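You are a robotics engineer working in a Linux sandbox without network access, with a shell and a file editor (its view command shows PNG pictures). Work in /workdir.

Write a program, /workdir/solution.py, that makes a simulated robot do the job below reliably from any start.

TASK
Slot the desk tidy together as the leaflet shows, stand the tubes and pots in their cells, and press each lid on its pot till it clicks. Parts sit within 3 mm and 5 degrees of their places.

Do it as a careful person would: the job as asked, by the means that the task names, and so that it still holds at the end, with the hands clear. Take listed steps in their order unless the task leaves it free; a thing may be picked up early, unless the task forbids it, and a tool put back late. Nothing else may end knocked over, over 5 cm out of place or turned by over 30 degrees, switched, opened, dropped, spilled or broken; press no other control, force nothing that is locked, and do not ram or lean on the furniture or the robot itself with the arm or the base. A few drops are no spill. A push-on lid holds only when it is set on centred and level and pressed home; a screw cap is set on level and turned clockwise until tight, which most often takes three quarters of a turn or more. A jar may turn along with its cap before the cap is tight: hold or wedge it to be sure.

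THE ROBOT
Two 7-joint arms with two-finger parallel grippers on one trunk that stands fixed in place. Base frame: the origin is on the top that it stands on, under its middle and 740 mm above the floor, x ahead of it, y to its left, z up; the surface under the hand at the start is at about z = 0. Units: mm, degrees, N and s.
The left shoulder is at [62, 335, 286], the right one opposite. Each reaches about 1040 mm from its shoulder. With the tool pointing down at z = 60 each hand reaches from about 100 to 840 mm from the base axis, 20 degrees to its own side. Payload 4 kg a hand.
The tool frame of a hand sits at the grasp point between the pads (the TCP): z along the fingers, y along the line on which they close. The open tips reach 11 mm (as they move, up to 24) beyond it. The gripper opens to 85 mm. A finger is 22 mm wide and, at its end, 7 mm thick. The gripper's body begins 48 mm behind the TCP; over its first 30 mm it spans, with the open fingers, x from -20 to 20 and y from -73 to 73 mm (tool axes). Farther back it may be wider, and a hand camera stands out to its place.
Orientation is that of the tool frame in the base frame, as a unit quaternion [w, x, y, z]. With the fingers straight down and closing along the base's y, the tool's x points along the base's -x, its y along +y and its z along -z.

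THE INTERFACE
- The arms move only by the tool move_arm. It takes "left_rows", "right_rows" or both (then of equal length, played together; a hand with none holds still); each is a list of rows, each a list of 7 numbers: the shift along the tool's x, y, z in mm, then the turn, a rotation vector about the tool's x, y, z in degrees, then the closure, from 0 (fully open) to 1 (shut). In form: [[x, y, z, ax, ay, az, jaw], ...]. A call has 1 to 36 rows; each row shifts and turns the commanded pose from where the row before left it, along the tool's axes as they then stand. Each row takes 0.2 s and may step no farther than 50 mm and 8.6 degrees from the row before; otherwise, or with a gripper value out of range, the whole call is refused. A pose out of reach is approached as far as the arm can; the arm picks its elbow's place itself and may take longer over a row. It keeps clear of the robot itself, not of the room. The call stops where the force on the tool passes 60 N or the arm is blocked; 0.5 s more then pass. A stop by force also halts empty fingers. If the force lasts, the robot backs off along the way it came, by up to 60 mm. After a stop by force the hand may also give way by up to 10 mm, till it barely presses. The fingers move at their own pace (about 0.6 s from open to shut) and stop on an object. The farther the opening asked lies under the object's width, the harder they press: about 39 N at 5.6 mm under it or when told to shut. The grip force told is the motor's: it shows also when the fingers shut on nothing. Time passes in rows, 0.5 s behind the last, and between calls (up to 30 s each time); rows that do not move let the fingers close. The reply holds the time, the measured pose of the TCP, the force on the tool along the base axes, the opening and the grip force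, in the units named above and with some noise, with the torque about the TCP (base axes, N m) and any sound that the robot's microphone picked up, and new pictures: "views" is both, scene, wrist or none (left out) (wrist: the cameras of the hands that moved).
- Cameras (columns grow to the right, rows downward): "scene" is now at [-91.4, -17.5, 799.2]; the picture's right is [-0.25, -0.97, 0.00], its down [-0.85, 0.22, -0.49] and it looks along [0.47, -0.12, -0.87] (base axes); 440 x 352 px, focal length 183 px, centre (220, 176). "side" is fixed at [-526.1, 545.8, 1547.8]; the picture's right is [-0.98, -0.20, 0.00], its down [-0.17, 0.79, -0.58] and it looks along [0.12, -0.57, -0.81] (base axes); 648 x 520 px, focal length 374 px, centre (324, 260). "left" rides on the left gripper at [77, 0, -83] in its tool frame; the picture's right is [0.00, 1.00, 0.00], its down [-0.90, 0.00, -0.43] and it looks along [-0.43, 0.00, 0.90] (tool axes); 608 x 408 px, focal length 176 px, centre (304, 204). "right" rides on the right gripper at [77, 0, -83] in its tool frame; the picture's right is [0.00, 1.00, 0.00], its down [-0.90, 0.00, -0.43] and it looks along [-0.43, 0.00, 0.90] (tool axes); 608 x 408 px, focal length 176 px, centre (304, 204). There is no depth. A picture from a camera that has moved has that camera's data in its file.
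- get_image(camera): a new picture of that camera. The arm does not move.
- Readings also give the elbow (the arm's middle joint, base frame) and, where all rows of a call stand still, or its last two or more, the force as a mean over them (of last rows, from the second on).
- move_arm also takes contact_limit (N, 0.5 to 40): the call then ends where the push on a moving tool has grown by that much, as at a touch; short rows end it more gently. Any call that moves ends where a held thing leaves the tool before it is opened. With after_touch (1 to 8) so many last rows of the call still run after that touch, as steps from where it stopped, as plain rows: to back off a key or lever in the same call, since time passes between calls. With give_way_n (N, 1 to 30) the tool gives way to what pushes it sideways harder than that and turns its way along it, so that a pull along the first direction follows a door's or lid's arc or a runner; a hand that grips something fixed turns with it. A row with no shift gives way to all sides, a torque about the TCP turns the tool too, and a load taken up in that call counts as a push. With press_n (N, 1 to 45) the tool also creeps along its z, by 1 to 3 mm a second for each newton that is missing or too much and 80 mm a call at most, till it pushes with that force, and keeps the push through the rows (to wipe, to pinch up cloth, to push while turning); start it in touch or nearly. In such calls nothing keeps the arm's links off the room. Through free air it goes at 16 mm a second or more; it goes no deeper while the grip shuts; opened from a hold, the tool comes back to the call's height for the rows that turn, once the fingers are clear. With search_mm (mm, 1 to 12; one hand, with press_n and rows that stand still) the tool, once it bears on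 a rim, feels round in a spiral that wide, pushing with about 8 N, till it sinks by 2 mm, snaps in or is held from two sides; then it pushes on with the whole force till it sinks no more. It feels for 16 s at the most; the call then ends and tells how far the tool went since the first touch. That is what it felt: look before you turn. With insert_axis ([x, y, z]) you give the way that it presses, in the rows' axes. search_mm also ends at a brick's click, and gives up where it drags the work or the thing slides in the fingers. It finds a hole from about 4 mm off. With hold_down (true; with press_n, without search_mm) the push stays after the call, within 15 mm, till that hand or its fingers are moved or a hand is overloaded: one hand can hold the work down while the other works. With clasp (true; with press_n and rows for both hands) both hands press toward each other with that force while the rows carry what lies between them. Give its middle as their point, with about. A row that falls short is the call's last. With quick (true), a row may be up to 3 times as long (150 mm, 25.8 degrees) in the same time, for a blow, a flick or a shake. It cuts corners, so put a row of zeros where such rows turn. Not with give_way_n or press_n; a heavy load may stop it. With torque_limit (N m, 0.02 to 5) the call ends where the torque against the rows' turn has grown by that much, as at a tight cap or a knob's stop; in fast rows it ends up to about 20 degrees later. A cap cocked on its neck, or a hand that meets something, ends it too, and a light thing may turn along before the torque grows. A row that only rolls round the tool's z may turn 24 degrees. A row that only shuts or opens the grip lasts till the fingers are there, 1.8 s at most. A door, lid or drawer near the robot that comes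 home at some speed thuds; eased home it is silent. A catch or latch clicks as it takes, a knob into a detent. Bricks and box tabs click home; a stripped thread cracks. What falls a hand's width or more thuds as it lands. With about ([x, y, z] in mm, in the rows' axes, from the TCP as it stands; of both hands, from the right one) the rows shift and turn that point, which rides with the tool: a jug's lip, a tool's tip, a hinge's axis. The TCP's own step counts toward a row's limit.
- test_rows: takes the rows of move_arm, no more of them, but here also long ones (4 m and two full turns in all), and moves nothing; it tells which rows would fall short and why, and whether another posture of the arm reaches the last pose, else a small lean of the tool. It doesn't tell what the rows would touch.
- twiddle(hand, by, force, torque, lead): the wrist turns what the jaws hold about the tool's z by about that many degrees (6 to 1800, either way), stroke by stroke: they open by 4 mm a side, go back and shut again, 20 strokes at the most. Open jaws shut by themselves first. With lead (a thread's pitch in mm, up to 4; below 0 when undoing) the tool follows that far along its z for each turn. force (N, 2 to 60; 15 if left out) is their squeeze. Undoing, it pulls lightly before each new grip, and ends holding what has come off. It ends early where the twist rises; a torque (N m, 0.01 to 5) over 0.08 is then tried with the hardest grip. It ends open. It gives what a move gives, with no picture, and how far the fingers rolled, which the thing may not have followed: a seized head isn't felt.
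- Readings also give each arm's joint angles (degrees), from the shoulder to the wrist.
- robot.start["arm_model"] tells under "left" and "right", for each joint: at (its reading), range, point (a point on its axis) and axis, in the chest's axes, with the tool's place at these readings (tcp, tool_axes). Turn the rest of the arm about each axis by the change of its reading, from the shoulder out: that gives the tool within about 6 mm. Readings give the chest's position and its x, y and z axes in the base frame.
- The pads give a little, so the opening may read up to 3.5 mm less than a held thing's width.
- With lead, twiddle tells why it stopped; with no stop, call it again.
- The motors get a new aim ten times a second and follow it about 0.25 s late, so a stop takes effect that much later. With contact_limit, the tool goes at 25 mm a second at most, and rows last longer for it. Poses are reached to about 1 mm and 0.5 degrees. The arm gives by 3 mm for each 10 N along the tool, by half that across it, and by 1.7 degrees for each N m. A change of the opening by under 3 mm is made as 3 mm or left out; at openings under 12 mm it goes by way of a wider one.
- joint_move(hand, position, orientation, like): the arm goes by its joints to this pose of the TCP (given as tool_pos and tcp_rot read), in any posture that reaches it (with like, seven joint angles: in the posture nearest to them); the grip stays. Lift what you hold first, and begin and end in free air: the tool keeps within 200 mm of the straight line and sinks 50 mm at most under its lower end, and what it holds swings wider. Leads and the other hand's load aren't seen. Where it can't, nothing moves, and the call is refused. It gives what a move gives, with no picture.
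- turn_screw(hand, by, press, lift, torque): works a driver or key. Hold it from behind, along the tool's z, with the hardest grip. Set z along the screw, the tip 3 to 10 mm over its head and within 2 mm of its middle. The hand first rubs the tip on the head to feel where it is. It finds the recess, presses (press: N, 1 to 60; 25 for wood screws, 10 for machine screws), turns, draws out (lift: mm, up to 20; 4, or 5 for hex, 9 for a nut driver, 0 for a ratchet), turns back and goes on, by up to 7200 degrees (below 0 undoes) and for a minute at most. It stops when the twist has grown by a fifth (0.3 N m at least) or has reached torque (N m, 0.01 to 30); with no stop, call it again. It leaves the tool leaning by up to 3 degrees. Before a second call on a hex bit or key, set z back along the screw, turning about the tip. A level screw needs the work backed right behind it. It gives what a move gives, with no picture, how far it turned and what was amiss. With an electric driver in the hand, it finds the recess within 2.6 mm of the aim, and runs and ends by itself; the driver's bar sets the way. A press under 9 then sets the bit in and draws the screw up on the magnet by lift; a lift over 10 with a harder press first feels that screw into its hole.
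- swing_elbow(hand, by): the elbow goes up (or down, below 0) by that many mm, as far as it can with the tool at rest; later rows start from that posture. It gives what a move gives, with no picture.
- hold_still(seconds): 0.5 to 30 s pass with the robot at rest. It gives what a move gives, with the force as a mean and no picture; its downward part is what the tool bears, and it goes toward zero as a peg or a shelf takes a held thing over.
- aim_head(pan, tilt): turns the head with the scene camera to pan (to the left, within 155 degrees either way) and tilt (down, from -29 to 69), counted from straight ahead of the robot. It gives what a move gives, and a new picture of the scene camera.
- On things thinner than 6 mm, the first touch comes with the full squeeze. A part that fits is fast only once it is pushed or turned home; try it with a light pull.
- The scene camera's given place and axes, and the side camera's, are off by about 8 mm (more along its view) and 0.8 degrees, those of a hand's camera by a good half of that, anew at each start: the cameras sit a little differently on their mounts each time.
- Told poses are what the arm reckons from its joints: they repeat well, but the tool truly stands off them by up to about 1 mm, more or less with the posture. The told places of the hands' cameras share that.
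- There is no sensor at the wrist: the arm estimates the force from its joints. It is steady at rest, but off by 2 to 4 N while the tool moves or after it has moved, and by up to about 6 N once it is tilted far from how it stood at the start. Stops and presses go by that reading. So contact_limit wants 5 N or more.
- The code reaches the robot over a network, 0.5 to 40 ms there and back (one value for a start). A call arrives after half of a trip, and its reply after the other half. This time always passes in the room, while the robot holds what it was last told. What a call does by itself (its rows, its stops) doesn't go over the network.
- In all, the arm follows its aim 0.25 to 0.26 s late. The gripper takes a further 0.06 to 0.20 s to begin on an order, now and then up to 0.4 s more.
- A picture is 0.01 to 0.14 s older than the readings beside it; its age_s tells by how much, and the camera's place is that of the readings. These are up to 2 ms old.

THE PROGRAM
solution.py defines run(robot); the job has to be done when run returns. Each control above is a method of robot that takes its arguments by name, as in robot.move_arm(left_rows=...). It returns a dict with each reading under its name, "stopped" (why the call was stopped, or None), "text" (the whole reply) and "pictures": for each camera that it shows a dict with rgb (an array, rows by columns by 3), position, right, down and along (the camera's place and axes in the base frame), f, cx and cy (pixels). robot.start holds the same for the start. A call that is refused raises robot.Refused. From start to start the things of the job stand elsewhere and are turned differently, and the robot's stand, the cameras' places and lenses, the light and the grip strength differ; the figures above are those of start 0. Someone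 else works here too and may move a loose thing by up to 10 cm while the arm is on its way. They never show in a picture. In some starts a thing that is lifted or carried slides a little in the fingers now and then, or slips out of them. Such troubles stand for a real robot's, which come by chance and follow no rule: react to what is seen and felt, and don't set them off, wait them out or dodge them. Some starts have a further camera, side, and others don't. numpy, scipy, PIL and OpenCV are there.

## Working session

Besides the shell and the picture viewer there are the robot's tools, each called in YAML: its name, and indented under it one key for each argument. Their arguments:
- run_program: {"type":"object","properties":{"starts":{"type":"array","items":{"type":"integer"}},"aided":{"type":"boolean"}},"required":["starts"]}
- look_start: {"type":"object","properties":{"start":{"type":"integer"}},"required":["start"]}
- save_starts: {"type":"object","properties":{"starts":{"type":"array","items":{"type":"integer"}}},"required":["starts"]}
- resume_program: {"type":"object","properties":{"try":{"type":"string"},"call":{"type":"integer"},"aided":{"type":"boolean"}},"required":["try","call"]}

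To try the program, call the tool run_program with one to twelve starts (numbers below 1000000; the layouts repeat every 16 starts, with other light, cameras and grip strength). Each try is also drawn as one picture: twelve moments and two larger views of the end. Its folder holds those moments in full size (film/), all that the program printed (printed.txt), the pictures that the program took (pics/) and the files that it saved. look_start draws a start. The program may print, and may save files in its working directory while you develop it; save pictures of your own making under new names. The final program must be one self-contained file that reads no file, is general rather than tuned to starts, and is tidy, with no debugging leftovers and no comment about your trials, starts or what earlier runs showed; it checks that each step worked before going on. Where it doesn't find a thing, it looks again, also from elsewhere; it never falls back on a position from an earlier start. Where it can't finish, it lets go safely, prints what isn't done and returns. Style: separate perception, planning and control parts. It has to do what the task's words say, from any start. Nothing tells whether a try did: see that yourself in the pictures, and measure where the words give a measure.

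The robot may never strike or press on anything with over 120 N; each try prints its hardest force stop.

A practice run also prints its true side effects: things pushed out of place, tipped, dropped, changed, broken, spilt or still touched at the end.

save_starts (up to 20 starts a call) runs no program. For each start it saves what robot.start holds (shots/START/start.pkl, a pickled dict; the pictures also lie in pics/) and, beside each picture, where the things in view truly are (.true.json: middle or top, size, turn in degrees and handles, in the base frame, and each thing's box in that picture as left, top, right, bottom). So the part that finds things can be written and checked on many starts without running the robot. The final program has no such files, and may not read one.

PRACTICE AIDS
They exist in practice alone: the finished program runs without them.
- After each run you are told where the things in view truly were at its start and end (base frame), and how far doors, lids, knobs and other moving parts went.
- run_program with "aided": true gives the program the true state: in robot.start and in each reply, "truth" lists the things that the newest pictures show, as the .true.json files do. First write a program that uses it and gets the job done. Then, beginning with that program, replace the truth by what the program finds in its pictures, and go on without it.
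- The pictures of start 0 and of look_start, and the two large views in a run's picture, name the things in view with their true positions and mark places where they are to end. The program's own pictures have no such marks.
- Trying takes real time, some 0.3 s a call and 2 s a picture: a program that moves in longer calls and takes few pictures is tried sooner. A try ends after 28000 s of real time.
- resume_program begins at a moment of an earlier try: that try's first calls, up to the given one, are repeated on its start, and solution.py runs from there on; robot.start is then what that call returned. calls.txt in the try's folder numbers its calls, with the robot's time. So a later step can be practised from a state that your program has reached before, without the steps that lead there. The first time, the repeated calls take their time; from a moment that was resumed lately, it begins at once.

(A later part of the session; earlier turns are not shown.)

```bash
cd /workdir; f(){ echo "== $1"; dev/lg.sh $1 | grep -v -E 'track|found|calibrated|^.* rack|swing|confirm|inspect' | cut -c1-${2:-170}; }; f 019_start60; f 019_start62
```

```text
== 019_start60
92 v15 PART sloping panel 1 left 14 [0 0 46.3] 0 0.0 0.0
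111 v17 grip [355.5 162.7 52.5] F[0.7 0 0.2] op4.1 
113 v18 EVENT drop sloping panel 1 2 [355.6 163.3 208.6]
113 v18 DROPPED [355.6 163.3 208.6] F[1.7 -0.1 -0.4] op11.9 
137 v23 searched sloping panel 1 0.60 [354 162.7 5] 7 err[0.2 0.1 0.8] tilt8
137 v23 PART sloping panel 1 left 11 [0 0 46.3] 0 0.0 0.0
164 v25 grip [354.8 163.4 52] F[0.9 -0.9 0.7] op4.1 
180 v29 seated [-0.1 2.2 0.3] 0.1 [314.3 -0.1 53] F[0.7 0.1 1.5] op4.1 held err[-0.1 -1.5 0.5] tilt0
187 v30 PART sloping panel 2 left 14 [0 0 46.3] 0 0.0 0.0
196 v32 grip [354.9 128.8 52.1] F[-0.3 -0.7 0.4] op4.1 
198 v33 EVENT drop sloping panel 2 3 [354.9 128 208.1]
198 v33 DROPPED [354.9 128 208.1] F[-0.1 -1.4 0.4] op11.9 
223 v38 searched sloping panel 2 0.68 [354 128.9 6] 0 err[-0.4 -1 0.5] tilt0
223 v38 PART sloping panel 2 left 13 [0 0 46.3] 0 0.0 0.0
242 v40 grip [354.8 129.3 52] F[0.2 -0.2 0.6] op4.1 
259 v44 seated [0.1 2.1 0.6] 0.2 [316.4 -56.4 53.3] F[0.6 0.3 0.4] op4.1 held err[-0.4 -1.3 0.2] tilt0
266 v45 PART sloping panel 3 left 13 [0 0 46.3] 0 0.0 0.0
282 v47 grip [356.4 94.5 52] F[0.5 0.1 0.2] op4.1 
284 v48 EVENT drop sloping panel 3 10 [315.1 -112.1 207.7]
284 v48 DROPPED [315.1 -112.1 207.7] F[1.8 -0.1 0.4] op11.9 
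320 v53 searched sloping panel 3 0.85 [313.3 -101.1 16.6] 90 err[-0.4 -1.1 -0.6] tilt90
320 v53 PINCH sloping panel 3 right 13 [263.2 -122.4 35.9] lean0 w45.9 to45
344 v53 pinching [263.1 -123.2 34.8] F[-0.8 0.9 2.8] op57.1 off [-0.1 -0.8 -1.1]
346 v53 pinched [263.1 -123.5 36.9] F[-2.5 -0.5 3.8] op45.5 off [-0.1 -1.1 1]
363 v56 offered s0.80 n163 fl26 err[-0.4 0.2 1.2] tilt46 own err[-0.4 0.2 1.3] tilt46 45.7 guess err[-1.3 -0.5 3.6] tilt46 8 [0 0 46.3]
370 v56 grip [400.8 34.2 284.6] F[-0.1 0.6 -1.5] op4.1 
395 v60 seated [0 -2.1 -1] 0.0 [313.6 -112.8 51.9] F[1.7 1.1 5.5] op4.1 held err[0.2 -0.6 1.8] tilt0
406 v61 PART sloping panel 4 left 6 [0 0 46.3] 0 0.0 0.0
415 v63 grip [356.1 61.1 51.7] F[0.7 -0.4 0.4] op4.1 
417 v64 EVENT drop sloping panel 4 2 [355.6 60.4 207.6]
417 v64 DROPPED [355.6 60.4 207.6] F[0.5 -0.3 0.4] op11.9 
443 v69 searched sloping panel 4 0.52 [355 61.8 14] 2 err[0 -0.6 -7.5] tilt0
443 v69 PART sloping panel 4 left 5 [0 0 46.3] 0 0.0 0.0
457 v71 grip [354.2 60.2 59.9] F[-0.4 -2.6 1.1] op4.1 
469 v74 retry [315.6 -169.8 64.9] F[0.1 0.6 0] op4.1 TOUCH
478 v76 retry [315.4 -170.1 65] F[1 0.5 1] op4.1 TOUCH
490 v78 retry [316.6 -172.8 68.8] F[0.6 0.5 2.7] op4.1 TOUCH
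502 v80 retry [314.3 -169.7 65.6] F[1 0.3 1.7] op4.1 TOUCH
514 v82 retry [313.3 -172.5 69.1] F[0.5 0.3 2.5] op4.1 TOUCH
525 v84 retry [313.4 -167.3 64.6] F[1.2 0.2 2.1] op4.1 TOUCH
532 v84 set down [353.5 60.7 60.7] F[-0.3 -0.9 1.9] op4.1 TOUCH [353.2 61 52.9]
564 v89 searched sloping panel 4 0.56 [356.4 62.1 14.9] 2 err[0.3 -0.3 -8.4] tilt0
564 v89 PART sloping panel 4 left 5 [0 0 46.3] 0 0.0 0.0
579 v91 grip [356.8 60.2 60.6] F[0.3 -3.2 1.9] op4.1 
591 v94 retry [313.8 -168.2 65.8] F[0.3 -0.2 1.4] op4.1 TOUCH
600 v96 retry [314.6 -168.7 65.9] F[0.2 0.1 0.5] op4.1 TOUCH
611 v98 retry [314.8 -171.7 69.3] F[0.5 0.1 1.4] op4.1 TOUCH
619 v100 retry [315.8 -168.2 67.4] F[-0.7 -0.7 1.2] op4.1 TOUCH
631 v102 retry [316.6 -171.8 69.6] F[-0.1 -0.9 1.2] op4.1 TOUCH
642 v104 retry [314.5 -166.4 69.3] F[1.2 0 0.9] op4.1 TOUCH
648 v104 set down [355.9 60.5 64.5] F[1.4 -0.2 1] op4.1 TOUCH [356.3 61 50.5]
678 v109 searched sloping panel 4 0.76 [355.1 61.3 6] 1 err[-0.1 -0.1 0.5] tilt0
678 v109 PART sloping panel 4 left 6 [0 0 46.3] 0 0.0 0.0
694 v111 grip [355.6 60.9 52.8] F[1.3 -0.4 0.1] op4.1 
711 v115 seated [0 2.3 0.2] 0.2 [317 -168.5 53.7] F[-1.1 1.4 6.3] op4.1 held err[0.4 -1.1 0.6] tilt0
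728 v120 PART tall slotted panel left 7 [0 0 52.3] 0 0.0 0.0
738 v122 grip [503.7 -100 58.2] F[1.4 -0.1 0.7] op4.1 
739 v123 EVENT drop tall slotted panel 2 [502.6 -99.5 214.1]
739 v123 DROPPED [502.6 -99.5 214.1] F[2.3 -0.6 -0.7] op11.9 
760 v128 searched tall slotted panel 0.61 [505.1 -99.6 6] 1 err[-0.6 -0.3 0] tilt0
777 v132 PART tall slotted panel left 6 [0 0 52.3] 0 0.0 0.0
788 v134 grip [504.2 -100 58] F[1.9 -1.1 0.7] op4.1 
802 v138 seated [0 -0.4 0.1] 0.1 [370.3 -84.9 66.8] F[-1.3 -0.5 1.5] op4.1 held err[-0.3 0.7 0.2] tilt0
810 v139 PART medium slotted panel left 7 [0 0 38.3] 0 0.0 0.0
821 v141 grip [470.6 -99.7 44.1] F[1 -0.4 -0.3] op4.1 
822 v142 EVENT drop medium slotted panel 5 [392 -93.2 200.1]
822 v142 DROPPED [392 -93.2 200.1] F[0.9 -1.3 -0.3] op11.9 
850 v147 neighbour low slotted panel s0.65 n78 fl78 [-2.9 0 -0.3] 5 err[2.1 0 0.1] tilt8
850 v147 searched medium slotted panel 0.42 [550.7 -135.5 52] 172 err[-110.7 -38.8 4.5] tilt24
884 v152 neighbour low slotted panel s0.18 n20 fl20 [2 0 0] 5 err[0.2 0 0.1] tilt8
884 v152 searched medium slotted panel 0.12 [687.1 -172.8 50.3] 178 err[-248 -82.8 -17.1] tilt24
914 v157 neighbour low slotted panel s0.59 n67 fl67 [-2.8 0 -0.2] 10 err[6.4 0 -0.1] tilt8
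914 v157 searched medium slotted panel 0.81 [446.2 -96.7 16.4] 23 err[-0.3 0.3 0.3] tilt24
914 v157 PINCH medium slotted panel None
914 v157 DRAG right 27 [438.7 -96.7 63.6] [60.6 35 0]
926 v157 bearing [438.7 -96.6 79] F[-1.3 0.4 -0.2] op0.0 TOUCH [438.7 -96.7 63.6]
930 v157 dragged [498.9 -60.5 40.1] F[-5.3 -1.8 7.7] op0.0 
958 v162 neighbour low slotted panel s0.59 n68 fl68 [-3.5 0 -0.3] 15 err[11.4 -0.1 -0.7] tilt8
958 v162 searched medium slotted panel 0.90 [446.9 -96.8 15.8] 25 err[-0.6 0.1 1.3] tilt26
989 v167 searched medium slotted panel 0.75 [447.3 -96.8 16.8] 26 err[0.6 -0.3 0.5] tilt26
989 v167 PINCH medium slotted panel None
989 v167 DRAG right 21 [438.5 -96.7 63.5] [45 0 0]
1004 v167 bearing [438.1 -97.3 78.3] F[-0.6 -0.2 -0.5] op0.0 TOUCH [438.5 -96.7 63.5]
1006 v167 dragged [482.9 -96.9 55.3] F[0.1 0.3 0.8] op0.0 
1034 v172 searched medium slotted panel 0.80 [458.4 -96.9 17.2] 43 err[-0.2 0.2 0.1] tilt44
1034 v172 PINCH medium slotted panel None
1034 v172 DRAG right 19 [443.4 -96.8 60.4] [45 0 0]
1050 v172 bearing [444.3 -96.4 68.1] F[-0.5 0.9 2.1] op0.0 TOUCH [443.4 -96.8 60.4]
1053 v172 dragged [488.3 -97.5 47.5] F[0.4 1 1.4] op0.0 
1082 v177 searched medium slotted panel 0.68 [486.8 -96.1 17.2] 90 err[0.8 0.2 0.8] tilt90
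1082 v177 PINCH medium slotted panel None
1082 v177 DRAG right 15 [462.8 -96.2 43.5] [25 0 0]
1093 v177 bearing [462.4 -96.4 44.1] F[0 -0.4 2.7] op0.0 TOUCH [462.8 -96.2 43.5]
1095 v177 dragged [488.1 -96.5 44.1] F[-3 0.5 5] op0.0 
1122 v182 searched medium slotted panel 0.98 [500.7 -96.4 17.8] 90 err[-0.2 0.6 0.7] tilt90
1122 v182 PINCH medium slotted panel right 9 [476.8 -46.4 36.7] lean0 w48.0 to45
1137 v182 pinching [478.1 -46.3 37.4] F[3.8 0.2 3.8] op58.9 off [1.3 0.1 0.7]
1138 v182 pinched [477.3 -46.9 37.5] F[1.9 -0.7 5.2] op48.1 off [0.5 -0.5 0.8]
1153 v185 offered s0.91 n269 fl32 err[-1 0 -0.6] tilt45 own err[-0.6 0 0.1] tilt45 44.4 guess err[-1 0.1 -0.6] tilt45 11 [0 0 38.3]
1163 v185 grip [399.1 26.6 275.5] F[0.4 -1.5 -2.4] op4.1 
1184 v189 seated [-0.2 -0.6 -0.3] 0.1 [313.5 -85.6 52.7] F[0.4 -0.7 1] op4.1 held err[-0.5 0.5 0.6] tilt0
1192 v190 PINCH low slotted panel None
1198 v190 END
== 019_start62
94 v15 PART sloping panel 1 left 14 [0 0 46.3] 0 0.0 0.0
111 v17 grip [356 162.7 51.7] F[1.1 -0.9 0.6] op4.0 
113 v18 EVENT drop sloping panel 1 6 [325.9 67.1 209.5]
113 v18 DROPPED [325.9 67.1 209.5] F[0.5 0 -0.2] op12.0 
142 v23 neighbour sloping panel 3 s0.51 n43 fl43 [-0.2 0 0] 5 err[-0.8 0.2 0.6] tilt5
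142 v23 searched sloping panel 1 0.57 [257.5 -77.9 72.6] 157 err[-108 131.1 -7.9] tilt0
172 v28 searched sloping panel 1 0.42 [234.4 -103.9 12.8] 96 err[-43.2 159.5 87.3] tilt0
172 v28 PINCH sloping panel 1 left 11 [266.2 -52.3 19.4] lean1 w70.8 to45
198 v28 pinching [267.1 -52.5 26.5] F[0.8 -0.4 1.3] op82.5 TOUCH off [0.9 -0.2 7.1]
198 v28 missed [267.1 -52.5 26.5] F[0.8 -0.4 1.3] op82.5 TOUCH
241 v33 searched sloping panel 1 0.21 [244 -81.1 71.1] 169 err[-119.7 131.9 3.4] tilt0
275 v38 searched sloping panel 1 0.22 [233.3 -82.2 70.5] 173 err[125.1 -140.2 -8.9] tilt0
312 v43 neighbour low slotted panel s0.97 n109 fl109 [-3.3 0 0.3] 5 err[1.9 0.2 -0.1] tilt0
312 v43 searched sloping panel 1 0.29 [321.9 -107 9.3] 86 err[44.8 -1.7 -205.1] tilt0
344 v48 neighbour low slotted panel s0.84 n92 fl92 [2.9 0 0.3] 0 err[0.5 0.2 -0.3] tilt0
344 v48 searched sloping panel 1 0.31 [231.5 -51.3 13.2] 92 err[-35.5 107 90.2] tilt0
375 v53 searched sloping panel 1 0.38 [301.3 329.7 75.8] 159 err[-38.7 -204.2 -3.7] tilt0
407 v58 searched sloping panel 1 0.18 [215 438.1 56.3] 157 err[-136 -291.2 -146.3] tilt0
435 v62 searched sloping panel 1 0.56 [338.5 -441.7 87.3] 70 err[-486.8 -118.5 26.2] tilt0
470 v67 neighbour teal tube s0.74 n212 fl0 [-2.1 1.3 0] 0 err[1.2 -0.4 0] tilt0
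470 v67 neighbour yellow pot s0.92 n394 fl0 [-1.6 1.3 0] 0 err[0.5 0.4 0] tilt0
470 v67 searched sloping panel 1 0.23 [502.7 -449.3 174.6] 153 err[-521.2 100.8 96.8] tilt0
503 v72 neighbour sloping panel 3 s0.28 n21 fl21 [0.6 0 0] 5 err[-1.4 0.2 0.6] tilt5
503 v72 searched sloping panel 1 0.21 [411.9 307.1 46.8] 75 err[107.4 150 -6.1] tilt0
531 v77 searched sloping panel 1 0.14 [364.4 305.8 23.3] 90 err[19.7 -6 -213.4] tilt0
561 v82 searched sloping panel 1 0.33 [580.8 -430.5 79.9] 147 err[-431.6 246.5 -253.1] tilt0
589 v85 ! at 60 N (the readings are from after the stop); the commanded pose is now the measured one ['stops so far: 2, the hardest at 63 N'] [682.5 -438.8 235.2] [-11 47
589 v85 ! None ['stops so far: 2, the hardest at 63 N'] [681.8 -439.2 233.8] [-10 47 4 48 -6 83 -46]
595 v85 ! None ['stops so far: 2, the hardest at 63 N'] [330.7 -500.2 359.9] [-31 1 1 96 0 83 42]
595 v85 END
```

```bash
cd /workdir; f(){ echo "== $1"; dev/lg.sh $1 | grep -v -E 'track|found|calibrated|^.* rack|swing|inspect' | cut -c1-${2:-150}; }; f 019_start61 | head -70; f 019_start63
```

```text
== 019_start61
90 v15 PART sloping panel 1 left 15 [0 0 46.3] 0 0.0 0.0
104 v16 confirm s0.90 n147 fl52 own s0.82 n14 fl14 err[-0.6 0.1 0.5] tilt0
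112 v17 confirm s0.89 n239 fl81 own s0.93 n28 fl28 err[-0.1 0.3 0.5] tilt0
114 v17 grip [354.6 262.8 52.2] F[-1.8 -1.6 -0.8] op4.0 
116 v18 EVENT drop sloping panel 1 2 [355 261.3 208.4]
116 v18 DROPPED [355 261.3 208.4] F[0.9 -3.2 -1.3] op12.0 
144 v23 searched sloping panel 1 0.63 [353.3 264.4 6] 2 err[0.2 -0.3 0.5] tilt0
144 v23 PART sloping panel 1 left 14 [0 0 46.3] 0 0.0 0.0
156 v24 confirm s0.88 n145 fl54 own s0.82 n14 fl14 err[-0.6 -2 0.5] tilt0
160 v25 confirm s0.86 n230 fl76 own s0.87 n26 fl26 err[0 -1.6 0.5] tilt0
162 v25 grip [355.4 262.6 52.1] F[1.3 -1.2 -0.4] op4.0 
180 v29 seated [0.2 2.7 -0.1] 0.1 [287.6 98.5 52.9] F[-2.1 -1.5 6.5] op4.0 held err[0.5 -1.2 0.7] tilt0
189 v30 PART sloping panel 2 left 14 [0 0 46.3] 0 0.0 0.0
193 v31 confirm s0.94 n135 fl40 own s0.82 n14 fl14 err[-0.2 0.1 0.5] tilt0
199 v32 confirm s0.89 n221 fl62 own s0.87 n26 fl26 err[-0.1 0.2 0.5] tilt0
200 v32 grip [355.1 228.9 52.4] F[-0.1 -1.6 -0.5] op4.0 
202 v33 EVENT drop sloping panel 2 6 [312.3 116.7 210.9]
202 v33 DROPPED [312.3 116.7 210.9] F[0.2 -1.5 -1.2] op12.0 
225 v38 neighbour sloping panel 4 s0.51 n39 fl39 [0.6 0 -0.1] 5 err[0.8 -0.2 -0.2] tilt8
225 v38 searched sloping panel 2 0.24 [360.6 127.9 89.6] 172 err[-24.3 -0.3 13.5] tilt8
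273 v43 searched sloping panel 2 0.42 [197.6 48.5 -0.9] 5 err[84.2 49.3 16.1] tilt0
304 v48 searched sloping panel 2 0.07 [278.2 -64.2 7.5] 87 err[28.1 -30.8 124.7] tilt0
337 v53 neighbour sloping panel 4 s0.53 n42 fl42 [-1.1 0 0.1] 10 err[-1.3 -0.1 -0.3] tilt8
337 v53 searched sloping panel 2 0.51 [332.7 172.5 16.9] 20 err[-0.6 -0.3 -0.5] tilt19
370 v58 neighbour sloping panel 4 s0.62 n53 fl53 [-1.3 0 -0] 10 err[0 -0.1 -0.3] tilt8
370 v58 searched sloping panel 2 0.40 [332.6 172.7 14.6] 18 err[-0.5 -0.2 1.7] tilt19
370 v58 PINCH sloping panel 2 None
370 v58 DRAG right 125 [357.8 169.9 57.2] [-50 86.6 0]
398 v58 bearing [358.1 172.4 51.8] F[-0.8 2.8 4.9] op0.0 [357.8 169.9 57.2]
404 v58 ! he arm was blocked (hand on something outside); the commanded pose is now the measured one ['stops so far: 1'] [345.7 186.6 46.1] [66 58 3 6
404 v58 dragged [345.7 186.6 46.1] F[-2.5 -6.9 6.4] op0.0 he arm was blocked (hand on something outside); the commanded pose is now the measured one
406 v58 ! None ['stops so far: 1'] [345.8 186.9 46.1] [65 58 1 62 7 67 -7]
407 v58 ! None ['stops so far: 1'] [346.5 189.1 86.1] [65 55 0 60 7 72 -6]
408 v58 ! None ['stops so far: 1'] [346.5 188.4 186.6] [65 50 0 52 7 85 -5]
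410 v58 ! None ['stops so far: 1'] [147.8 112.4 200.5] [72 26 -10 95 5 60 -4]
414 v59 ! None ['stops so far: 1'] [269.9 3.9 201.7] [66 18 12 106 -5 56 -53]
415 v60 ! None ['stops so far: 1'] [269.9 4.1 228.2] [67 16 12 103 -4 61 -54]
420 v60 ! None ['stops so far: 1'] [491.5 120.9 202.6] [46 48 -2 52 1 80 13]
422 v61 ! None ['stops so far: 1'] [492.1 121.3 227] [46 48 -2 49 1 84 13]
425 v61 ! None ['stops so far: 1'] [287.3 268.9 202.4] [69 52 0 45 0 84 -29]
427 v62 ! None ['stops so far: 1'] [309.6 120.8 201.9] [57 33 -6 81 4 66 -2]
428 v63 neighbour sloping panel 3 s0.84 n70 fl70 [-2.6 0 -0.2] 5 err[0.9 -1.2 -0.2] tilt8
428 v63 neighbour sloping panel 4 s0.43 n36 fl36 [-0.1 0 0] 15 err[-1.9 -0.1 3] tilt12
428 v63 searched sloping panel 2 0.17 [354.9 194.5 11.8] 3 err[-4.1 0.6 -6.2] tilt8
436 v63 ! None ['stops so far: 1'] [308.8 120.8 226.7] [57 32 -6 78 4 70 -2]
441 v63 ! None ['stops so far: 1'] [330 -500.4 360] [-26 1 6 96 0 83 42]
442 v63 ! None ['stops so far: 1'] [363.6 364.9 201.2] [-2 7 5 120 0 52 7]
447 v64 ! None ['stops so far: 1'] [293.7 246.7 201.1] [6 1 -13 128 0 51 100]
448 v65 ! None ['stops so far: 1'] [293.2 246.9 226.8] [6 -2 -13 125 0 57 101]
456 v65 ! None ['stops so far: 1'] [367.4 21.8 202.1] [44 23 -1 97 1 60 -26]
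458 v66 ! None ['stops so far: 1'] [367.7 21.7 227.5] [44 22 -1 95 1 64 -25]
463 v66 ! None ['stops so far: 1'] [586.7 246.5 202.4] [8 35 -1 77 1 68 51]
465 v67 ! None ['stops so far: 1'] [394.8 243.7 201.3] [12 12 -3 114 1 53 40]
466 v68 neighbour sloping panel 3 s0.70 n46 fl46 [0.3 0 -0] 5 err[0.6 -1.2 -0.2] tilt8
466 v68 searched sloping panel 2 0.54 [331.3 168.2 16.6] 18 err[0.3 -0.5 -0.4] tilt18
472 v68 ! None ['stops so far: 1'] [479 226 202.1] [11 23 -3 98 1 59 45]
476 v69 ! None ['stops so far: 1'] [271.6 240.5 202.3] [27 -2 4 131 0 52 -63]
479 v70 ! None ['stops so far: 1'] [132.3 84.1 202.1] [48 2 -26 126 1 52 -154]
481 v71 ! None ['stops so far: 1'] [132.8 84.1 227.4] [47 0 -25 123 0 57 -152]
496 v71 ! None ['stops so far: 1'] [403.6 1.3 201.5] [44 28 1 90 0 62 116]
498 v72 ! None ['stops so far: 1'] [404 0.6 227.2] [44 26 0 87 0 66 116]
502 v72 ! None ['stops so far: 1'] [305.1 232.3 202.2] [27 2 5 126 0 52 49]
503 v73 neighbour sloping panel 3 s0.76 n63 fl63 [0 0 -0] 5 err[0.6 -1.2 -0.2] tilt8
503 v73 searched sloping panel 2 0.58 [331.4 168.1 16.9] 18 err[0.1 -0.7 -0.6] tilt18
503 v73 PINCH sloping panel 2 None
503 v73 DRAG right 129 [306.6 158.8 74.9] [-50 86.6 0]
512 v73 ! None ['stops so far: 1'] [305.4 232 227.2] [27 0 5 123 0 57 48]
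516 v73 ! None ['stops so far: 1'] [330.6 480 360] [1 -1 30 98 0 83 39]
517 v73 ! None ['stops so far: 1'] [330.1 -499.2 359.9] [-26 1 6 96 0 83 42]
== 019_start63
94 v15 PART sloping panel 1 left 14 [0 0 46.3] 0 0.0 0.0
108 v16 confirm s0.91 n154 fl56 own s0.82 n14 fl14 err[0.1 0.7 0.5] tilt0
116 v17 confirm s0.81 n225 fl64 own s0.85 n29 fl29 err[-0.1 0.6 0.5] tilt0
118 v17 grip [354.6 213.4 51.5] F[-0.2 0.3 0.3] op3.9 
120 v18 EVENT drop sloping panel 1 1 [354.6 212.7 172.2]
120 v18 DROPPED [354.6 212.7 172.2] F[1.8 0.3 -2.3] op12.0 
146 v23 searched sloping panel 1 0.56 [352.8 212.8 6] 1 err[0.2 0.2 0.5] tilt0
146 v23 PART sloping panel 1 left 11 [0 0 46.3] 0 0.0 0.0
158 v24 confirm s0.93 n156 fl54 own s0.88 n15 fl15 err[0 -1 0.5] tilt0
163 v25 confirm s0.84 n233 fl67 own s0.88 n30 fl30 err[-0.2 -0.9 0.5] tilt0
164 v25 grip [354 213.2 51.7] F[0.4 -1 0.2] op3.9 
182 v29 seated [-0.2 1.9 0.8] 0.1 [296.7 46.8 51.4] F[1.4 0.3 -0.2] op3.9 SLIP[0 0.5 1.2 -3 0 0] held err[-0.2 -0.7 0.5] tilt0
190 v30 PART sloping panel 2 left 14 [0 0 46.3] 0 0.0 0.0
194 v31 confirm s0.95 n140 fl40 own s0.76 n13 fl13 err[0 1.1 0.5] tilt0
201 v32 confirm s0.89 n230 fl52 own s0.79 n27 fl27 err[-0.2 1.2 0.5] tilt0
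203 v32 grip [353.6 179.1 52] F[0.7 0.4 -0.1] op3.9 
204 v33 EVENT drop sloping panel 2 3 [354.4 179.2 208.2]
204 v33 DROPPED [354.4 179.2 208.2] F[-1.4 0.1 -0.5] op12.0 
230 v38 neighbour sloping panel 3 s0.80 n66 fl66 [2.4 0 -0.2] 5 err[-1 0.3 -0.2] tilt8
230 v38 searched sloping panel 2 0.67 [354.8 180.3 11.4] 27 err[0.3 0.1 0.5] tilt27
230 v38 PINCH sloping panel 2 None
230 v38 DRAG right 24 [354.9 169.2 61.4] [0 45 0]
253 v38 bearing [354.4 171.1 71] F[-0.7 2.2 -0.4] op0.0 TOUCH [354.9 169.2 61.4]
256 v38 dragged [355 213 39.7] F[1 -3.1 2.9] op0.0 
281 v43 neighbour sloping panel 3 s0.69 n47 fl47 [1 0 -0] 5 err[-2.1 0.3 -0.2] tilt8
281 v43 searched sloping panel 2 0.76 [355.3 180.4 13.5] 28 err[0.9 -0.3 -1.4] tilt27
281 v43 PINCH sloping panel 2 None
281 v43 DRAG right 23 [355.3 168.9 63.4] [0 45 0]
292 v43 bearing [355.3 169.9 74.2] F[0.1 -0.3 0.1] op0.0 TOUCH [355.3 168.9 63.4]
295 v43 dragged [354.7 214.1 40.1] F[1.8 -1.2 0.2] op0.0 
316 v48 neighbour sloping panel 3 s0.67 n46 fl46 [-0.2 0 -0] 5 err[-1.9 0.3 -0.2] tilt8
316 v48 searched sloping panel 2 0.71 [355.2 180.6 14.4] 30 err[0.5 -0.2 -2.1] tilt28
316 v48 PINCH sloping panel 2 None
316 v48 DRAG right 23 [355.2 168.4 64] [0 45 0]
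329 v48 bearing [354.8 169.6 72.9] F[0.6 2.1 1.3] op0.0 TOUCH [355.2 168.4 64]
332 v48 dragged [354.9 212.4 39.7] F[1.6 -0.7 0.8] op0.0 
358 v53 neighbour sloping panel 3 s0.69 n48 fl48 [0.1 0 -0] 5 err[-2 0.3 -0.2] tilt8
358 v53 searched sloping panel 2 0.76 [355.4 180.6 14.6] 30 err[0.4 -0.4 -2.2] tilt28
358 v53 PINCH sloping panel 2 None
358 v53 DRAG right 23 [355.4 168.2 64.1] [0 45 0]
369 v53 bearing [354.9 170.5 72.1] F[1.2 2.6 -1.4] op0.0 TOUCH [355.4 168.2 64.1]
372 v53 dragged [355.6 211.8 39.6] F[0.1 -5.6 5.6] op0.0 
396 v58 neighbour sloping panel 3 s0.61 n43 fl43 [0.1 0 -0] 5 err[-2.1 0.3 -0.2] tilt8
396 v58 searched sloping panel 2 0.74 [355.5 180.7 14.8] 31 err[1.3 -0.4 -1.9] tilt28
396 v58 PINCH sloping panel 2 None
396 v58 DRAG right 23 [355.4 168.2 64.3] [0 45 0]
407 v58 bearing [355.1 169.8 72.8] F[1.9 2.7 0.1] op0.0 TOUCH [355.4 168.2 64.3]
410 v58 dragged [356.3 213.3 39.7] F[-0.6 -4.7 4.1] op0.0 
431 v63 neighbour sloping panel 3 s0.71 n49 fl49 [-0.2 0 0] 5 err[-1.9 0.3 -0.2] tilt8
431 v63 searched sloping panel 2 0.65 [355.5 180.7 14.9] 30 err[0.7 -0.4 -2.5] tilt28
431 v63 PINCH sloping panel 2 None
431 v63 DRAG right 23 [355.4 168.4 64.4] [0 45 0]
441 v63 bearing [354.9 170.1 73.1] F[1.4 3.6 -2.2] op0.0 TOUCH [355.4 168.4 64.4]
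444 v63 dragged [355.2 212.8 40.9] F[0.6 -0.3 -0.3] op0.0 
468 v68 neighbour sloping panel 3 s0.69 n47 fl47 [0.1 0 0] 5 err[-2 0.3 -0.2] tilt8
468 v68 searched sloping panel 2 0.73 [355.4 180.7 14.6] 30 err[0.4 -0.4 -2.2] tilt28
468 v68 PINCH sloping panel 2 None
468 v68 DRAG right 23 [355.4 168.3 64.1] [0 45 0]
479 v68 bearing [354.6 169.3 73.1] F[0.4 3.3 -1.2] op0.0 TOUCH [355.4 168.3 64.1]
482 v68 dragged [356.1 211.8 39.7] F[0.4 -5.3 6.9] op0.0 
506 v73 neighbour sloping panel 3 s0.69 n49 fl49 [0.1 0 0] 5 err[-2 0.3 -0.2] tilt8
506 v73 searched sloping panel 2 0.71 [355.4 180.3 13.3] 28 err[0.7 -0.3 -1.2] tilt27
506 v73 PINCH sloping panel 2 None
506 v73 DRAG left 23 [355.3 168.8 63.2] [0 45 0]
528 v73 bearing [355.4 169 74.5] F[1.1 0.7 -1.1] op0.0 TOUCH [355.3 168.8 63.2]
530 v73 dragged [355.7 212.8 42.1] F[0.1 -0.8 -0.2] op0.0 
572 v78 neighbour sloping panel 3 s0.56 n48 fl48 [-1.4 0 0] 5 err[-0.7 0.3 -0.2] tilt8
572 v78 searched sloping panel 2 0.66 [355.3 180.3 12.2] 29 err[0.4 0.7 0.2] tilt29
581 v78 END
```

```bash
cd /workdir; cat dev/dd.py; cat > dev/a.py <<'E'
from dd import *
C=list(cases([(19,62),(19,61)]))
print(len(C)); print(C[0] if isinstance(C[0],dict) else [type(x) for x in C[0]])
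E
python3 dev/a.py | cut -c1-600
```

```text
from dv import *
import functools
@functools.lru_cache(1)
def vs(run): return views(run)
def cases(runs):
    out=[]
    for run in runs:
        f=rundir(run)+'/scenes.pkl'
        last=0
        if not os.path.exists(f): continue
        with open(f,'rb') as fh:
            while True:
                try: d=pickle.load(fh)
                except EOFError: break
                P={p.name:p for p in PARTS}
                sc=Scene(Pose(*d['base']),{r:Pose(*p) for r,p in zip(RACKS,d['racks'])},{P[n]:Pose(*q) for n,q in d['loose'].items()},{P[n]:P[n].home for n in d['fitted']})
                V=vs(run)[:d['n']]; k=0
                if run[0]==15:
                    while k<6 and 'overview' in V[-1-k].tag: k+=1
                else:
                    while 'look_round' in V[-1-k].tag and d['n']-k>last: k+=1
                last=d['n']
                T=sorted(d['truth'],key=lambda t:min([-np.linalg.norm(q.apply([0,0,36.5])-t['centre']) for p,q in sc.poses().items() if p in SLOPING],key=abs,default=0))
                out.append(types.SimpleNamespace(run=run,n=d['n'],part=P[d['part']],scene=sc,views=V[-k:] if k else [],place=d['place'],truth=T[0] if T else None))
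    return out
R15=[(15,s) for s in range(44,52)]
47Traceback (most recent call last):
  File "/workdir/dev/a.py", line 3, in <module>
    print(len(C)); print(C[0] if isinstance(C[0],dict) else [type(x) for x in C[0]])
                                                                              ~^^^
TypeError: 'types.SimpleNamespace' object is not iterable
```

```bash
cd /workdir; cat > dev/a.py <<'E'
from dd import *
C=cases([(19,62)])[:1]+cases([(19,61)])[1:2]
ims=[]
for c in C:
    print(c.run,c.n,c.place,c.truth)
    ims+=[pic(v,1.0,(40,0,568,380),1.3) for v in c.views[:4]]+[pic(c.views[-1],1.0,(40,0,568,380),1.3)]
save('/workdir/pics/m.png',ims[:3]+ims[4:8]+ims[9:],3)
E
python3 dev/a.py | cut -c1-600
```

```text
(19, 62) 24 [325.9  67.1   0. ] {'name': 'sloping panel', 'centre': [328.0, 96.0, 52.0], 'size': [4.0, 136.0, 73.0], 'yaw': -89.0, 'tilt': 9, 'foot_top_z': [16.0, 89.0]}
(19, 61) 39 [312.3 116.7   0. ] {'name': 'sloping panel', 'centre': [333.0, 161.0, 51.0], 'size': [4.0, 136.0, 73.0], 'yaw': -87.0, 'tilt': 19, 'foot_top_z': [16.0, 86.0]}
```

View /workdir/pics/m.png

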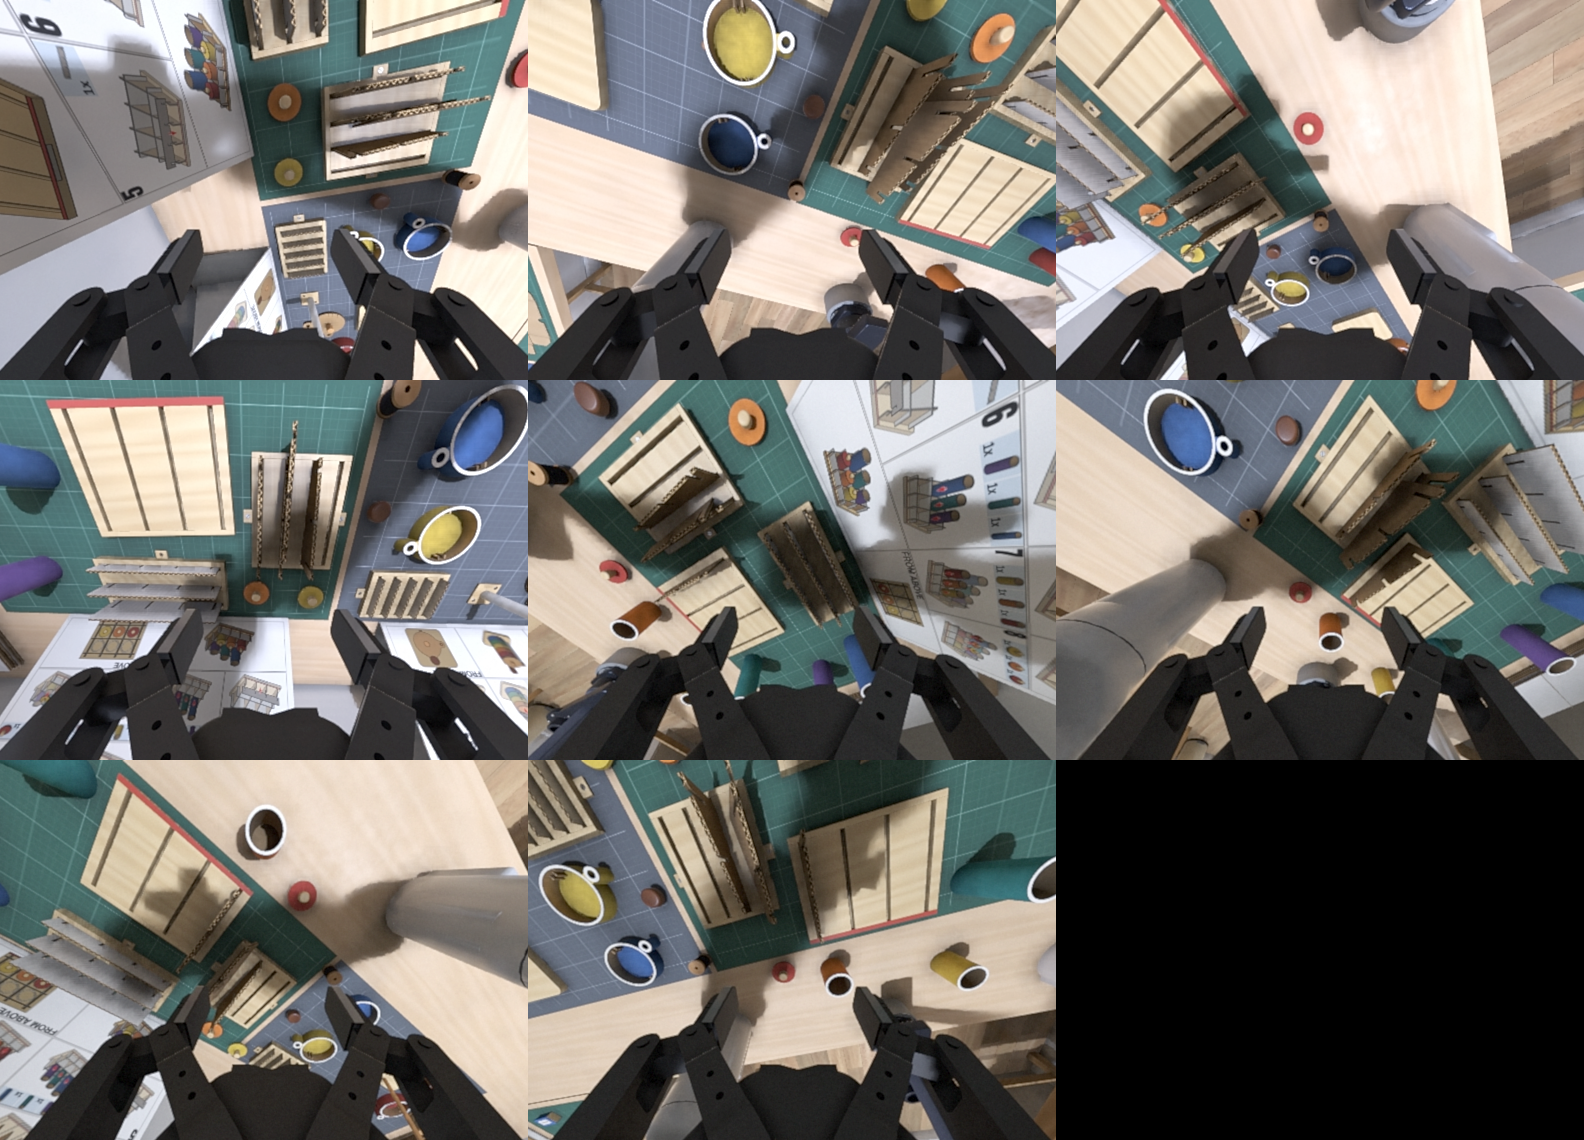

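```bash
cd /workdir; cat > dev/a.py <<'E'
from dd import *
C=cases([(19,62)]); C=[C[0],C[1],C[8]]+[c for c in cases([(19,60)]) if c.n in(70,148)]+cases([(19,61)])[2:3]
ims=[]
for c in C:
    J=[]; sol_mod.note=lambda t,*a: J.append(a)
    s=find_any_way(c.views,c.part,c.scene,c.place,150.)
    _,fit,score,fav=[j for j in J if j[1].pose is s.pose][0]
    print(c.run,c.n,round(s.sureness,2),s.pose.pos,round(s.pose.tilt),'score',round(score,2),'share',round(fit.share(),2),[(Fit(fit.pose,[m]).count(),m.expected) for m in fit.matches])
    for j in J[-2:]: print('    groove',round(j[1].share(),2),j[1].count(),round(j[2],2),j[1].pose.pos)
    k=np.argsort([-m.expected for m in fit.matches[:len(c.views)]])[:2]
    for i in k:
        v=c.views[i]; m=fit.matches[i]; x,y=np.clip(v.project(s.pose.apply(c.part.middle)),[130,90],[478,318]).astype(int)
        ok=np.abs(m.misfit(s.pose))<.9
        ims.append(pic(v,1.5,(x-130,y-90,x+130,y+90),1.3,[(s.pose.apply(panel_lines(c.part).points),(255,0,0)),(s.pose.apply(m.edges.points[ok]),(0,255,0))],text=f'{c.run[1]} {c.n}'))
save('/workdir/pics/m.png',ims,4)
E
python3 dev/a.py | cut -c1-300
```

```text
(19, 62) 24 0.57 [257.49 -77.89  72.6 ] 157 score 0.53 share 0.88 [(0, 0), (42, 45), (34, 49), (63, 63), (39, 45), (0, 0), (0, 0), (0, 0), (0, 0), (0, 0)]
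    groove 0.36 69 -0.22 [354.52 162.17   6.  ]
    groove 0.24 49 -0.33 [305.01   3.05   7.21]
(19, 62) 29 0.42 [ 234.37 -103.87   12.82] 96 score 0.4 share 0.82 [(28, 33), (36, 38), (4, 9), (31, 39), (34, 43), (0, 0), (0, 0), (0, 0), (0, 0), (0, 0)]
    groove 0.22 36 -0.29 [356.2  163.79   6.  ]
    groove 0.24 56 -0.45 [305.74   3.2    7.21]
(19, 62) 63 0.56 [ 338.54 -441.74   87.25] 70 score 0.33 share 0.99 [(0, 0), (2, 3), (87, 87), (0, 0), (0, 0), (0, 0), (0, 0), (0, 0)]
    groove 0.0 0 0.0 [355.01 162.32   6.  ]
    groove 0.29 33 -0.21 [303.27   3.25   7.21]
(19, 60) 70 0.52 [355.01  61.83  14.03] 2 score 0.73 share 0.78 [(31, 32), (70, 76), (36, 40), (54, 74), (44, 50), (9, 17), (5, 17), (14, 17), (2, 17), (14, 17)]
    groove 0.78 181 0.45 [354.61  60.65   6.  ]
    groove 0.32 36 -0.13 [ 315.29 -169.05    6.72]
(19, 60) 148 0.42 [ 550.7  -135.48   52.03] 172 score 0.53 share 0.76 [(70, 70), (0, 0), (71, 100), (56, 89), (53, 71), (0, 0), (0, 0), (0, 0), (0, 0), (0, 0)]
    groove 0.3 76 -0.34 [ 471.4  -100.17    6.  ]
    groove 0.15 34 -0.32 [315.03 -85.77  14.72]
(19, 61) 44 0.42 [197.58  48.45  -0.85] 5 score 0.61 share 0.74 [(62, 62), (2, 16), (44, 44), (57, 70), (44, 44), (4, 17), (0, 2), (0, 5), (0, 15), (2, 17)]
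    groove 0.23 44 -0.07 [355.39 228.69   6.  ]
    groove 0.23 53 -0.3 [284.36  42.03   6.88]
```

View /workdir/pics/m.png

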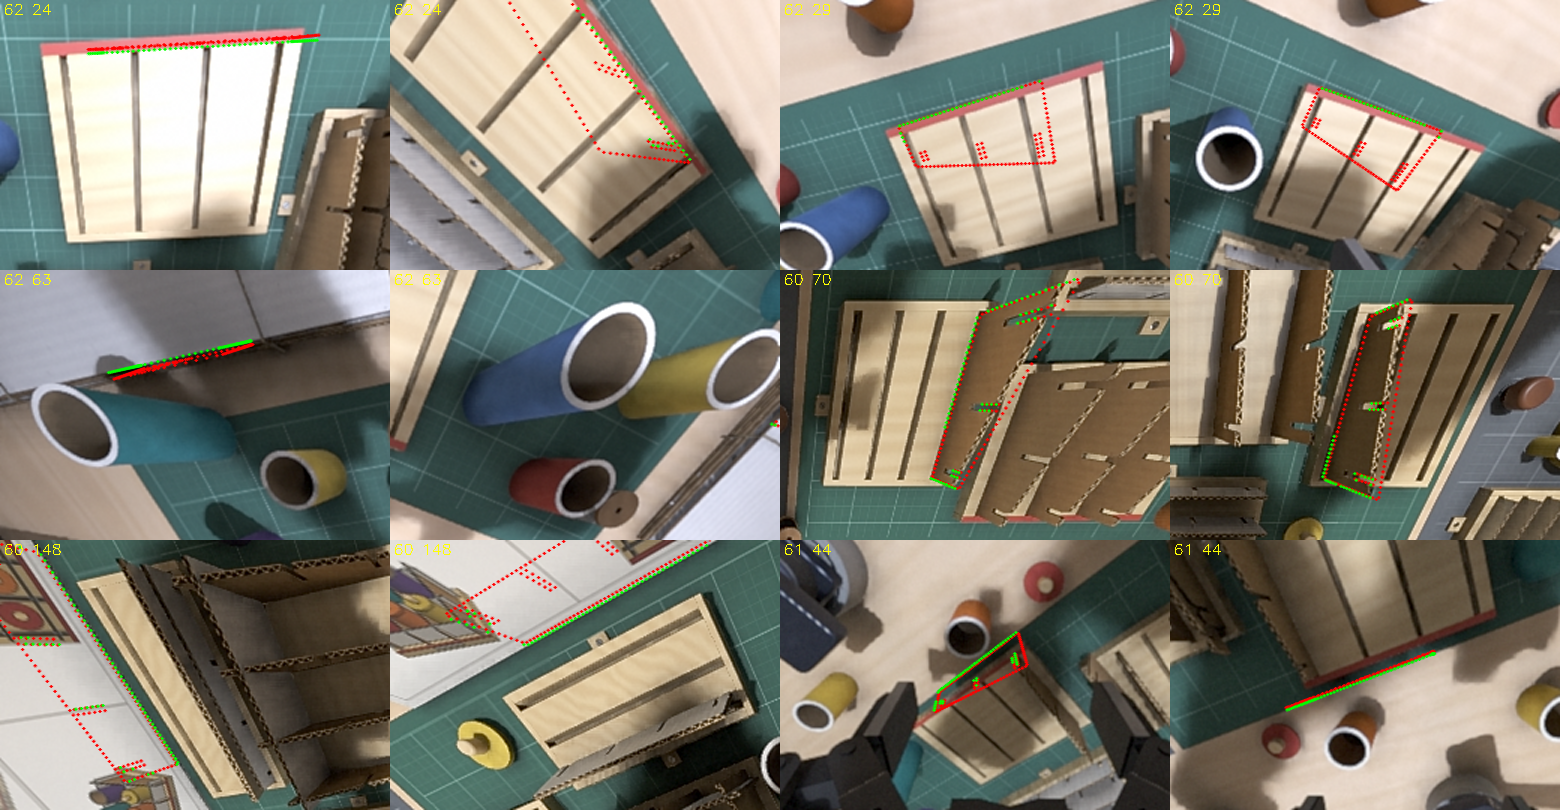

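```bash
cd /workdir; cat > dev/g1.py <<'E'
from dd import *
import time
runs=R15+[(17,s) for s in range(56,60)]+[(18,20)]+[(19,s) for s in range(60,64)]
runs=runs[int(sys.argv[1])::2]
for run in runs:
    out=[]
    for c in cases([run]):
        if not isinstance(c.part,Panel) or len(c.views)<3: continue
        if run in[(19,63),(19,61)] and len(out)>=(2 if run==(19,63) else 12): break
        t0=time.time(); s=Search(c.views,c.part,c.scene); g=s.guesses(c.place,150.)
        out.append((c.n,[(p.pos,p.rot) for p in g]))
    pickle.dump(dict(out),open(f'/tmp/g_{run[0]}_{run[1]}.pkl','wb')); print(run,len(out),flush=True)
E
export OMP_NUM_THREADS=1 OPENBLAS_NUM_THREADS=1; (python3 dev/g1.py 0 & python3 dev/g1.py 1; wait) 2>&1 | tr '\n' ' '
```

```text
(15, 44) 2 (15, 45) 2 (15, 46) 2 (15, 47) 2 (15, 48) 2 (15, 49) 2 (15, 50) 2 (15, 51) 2 (17, 57) 1 (17, 59) 7 (17, 56) 15 (19, 60) 15 (17, 58) 20 (18, 20) 1 (19, 62) 13 (19, 61) 12 (19, 63) 2 
```

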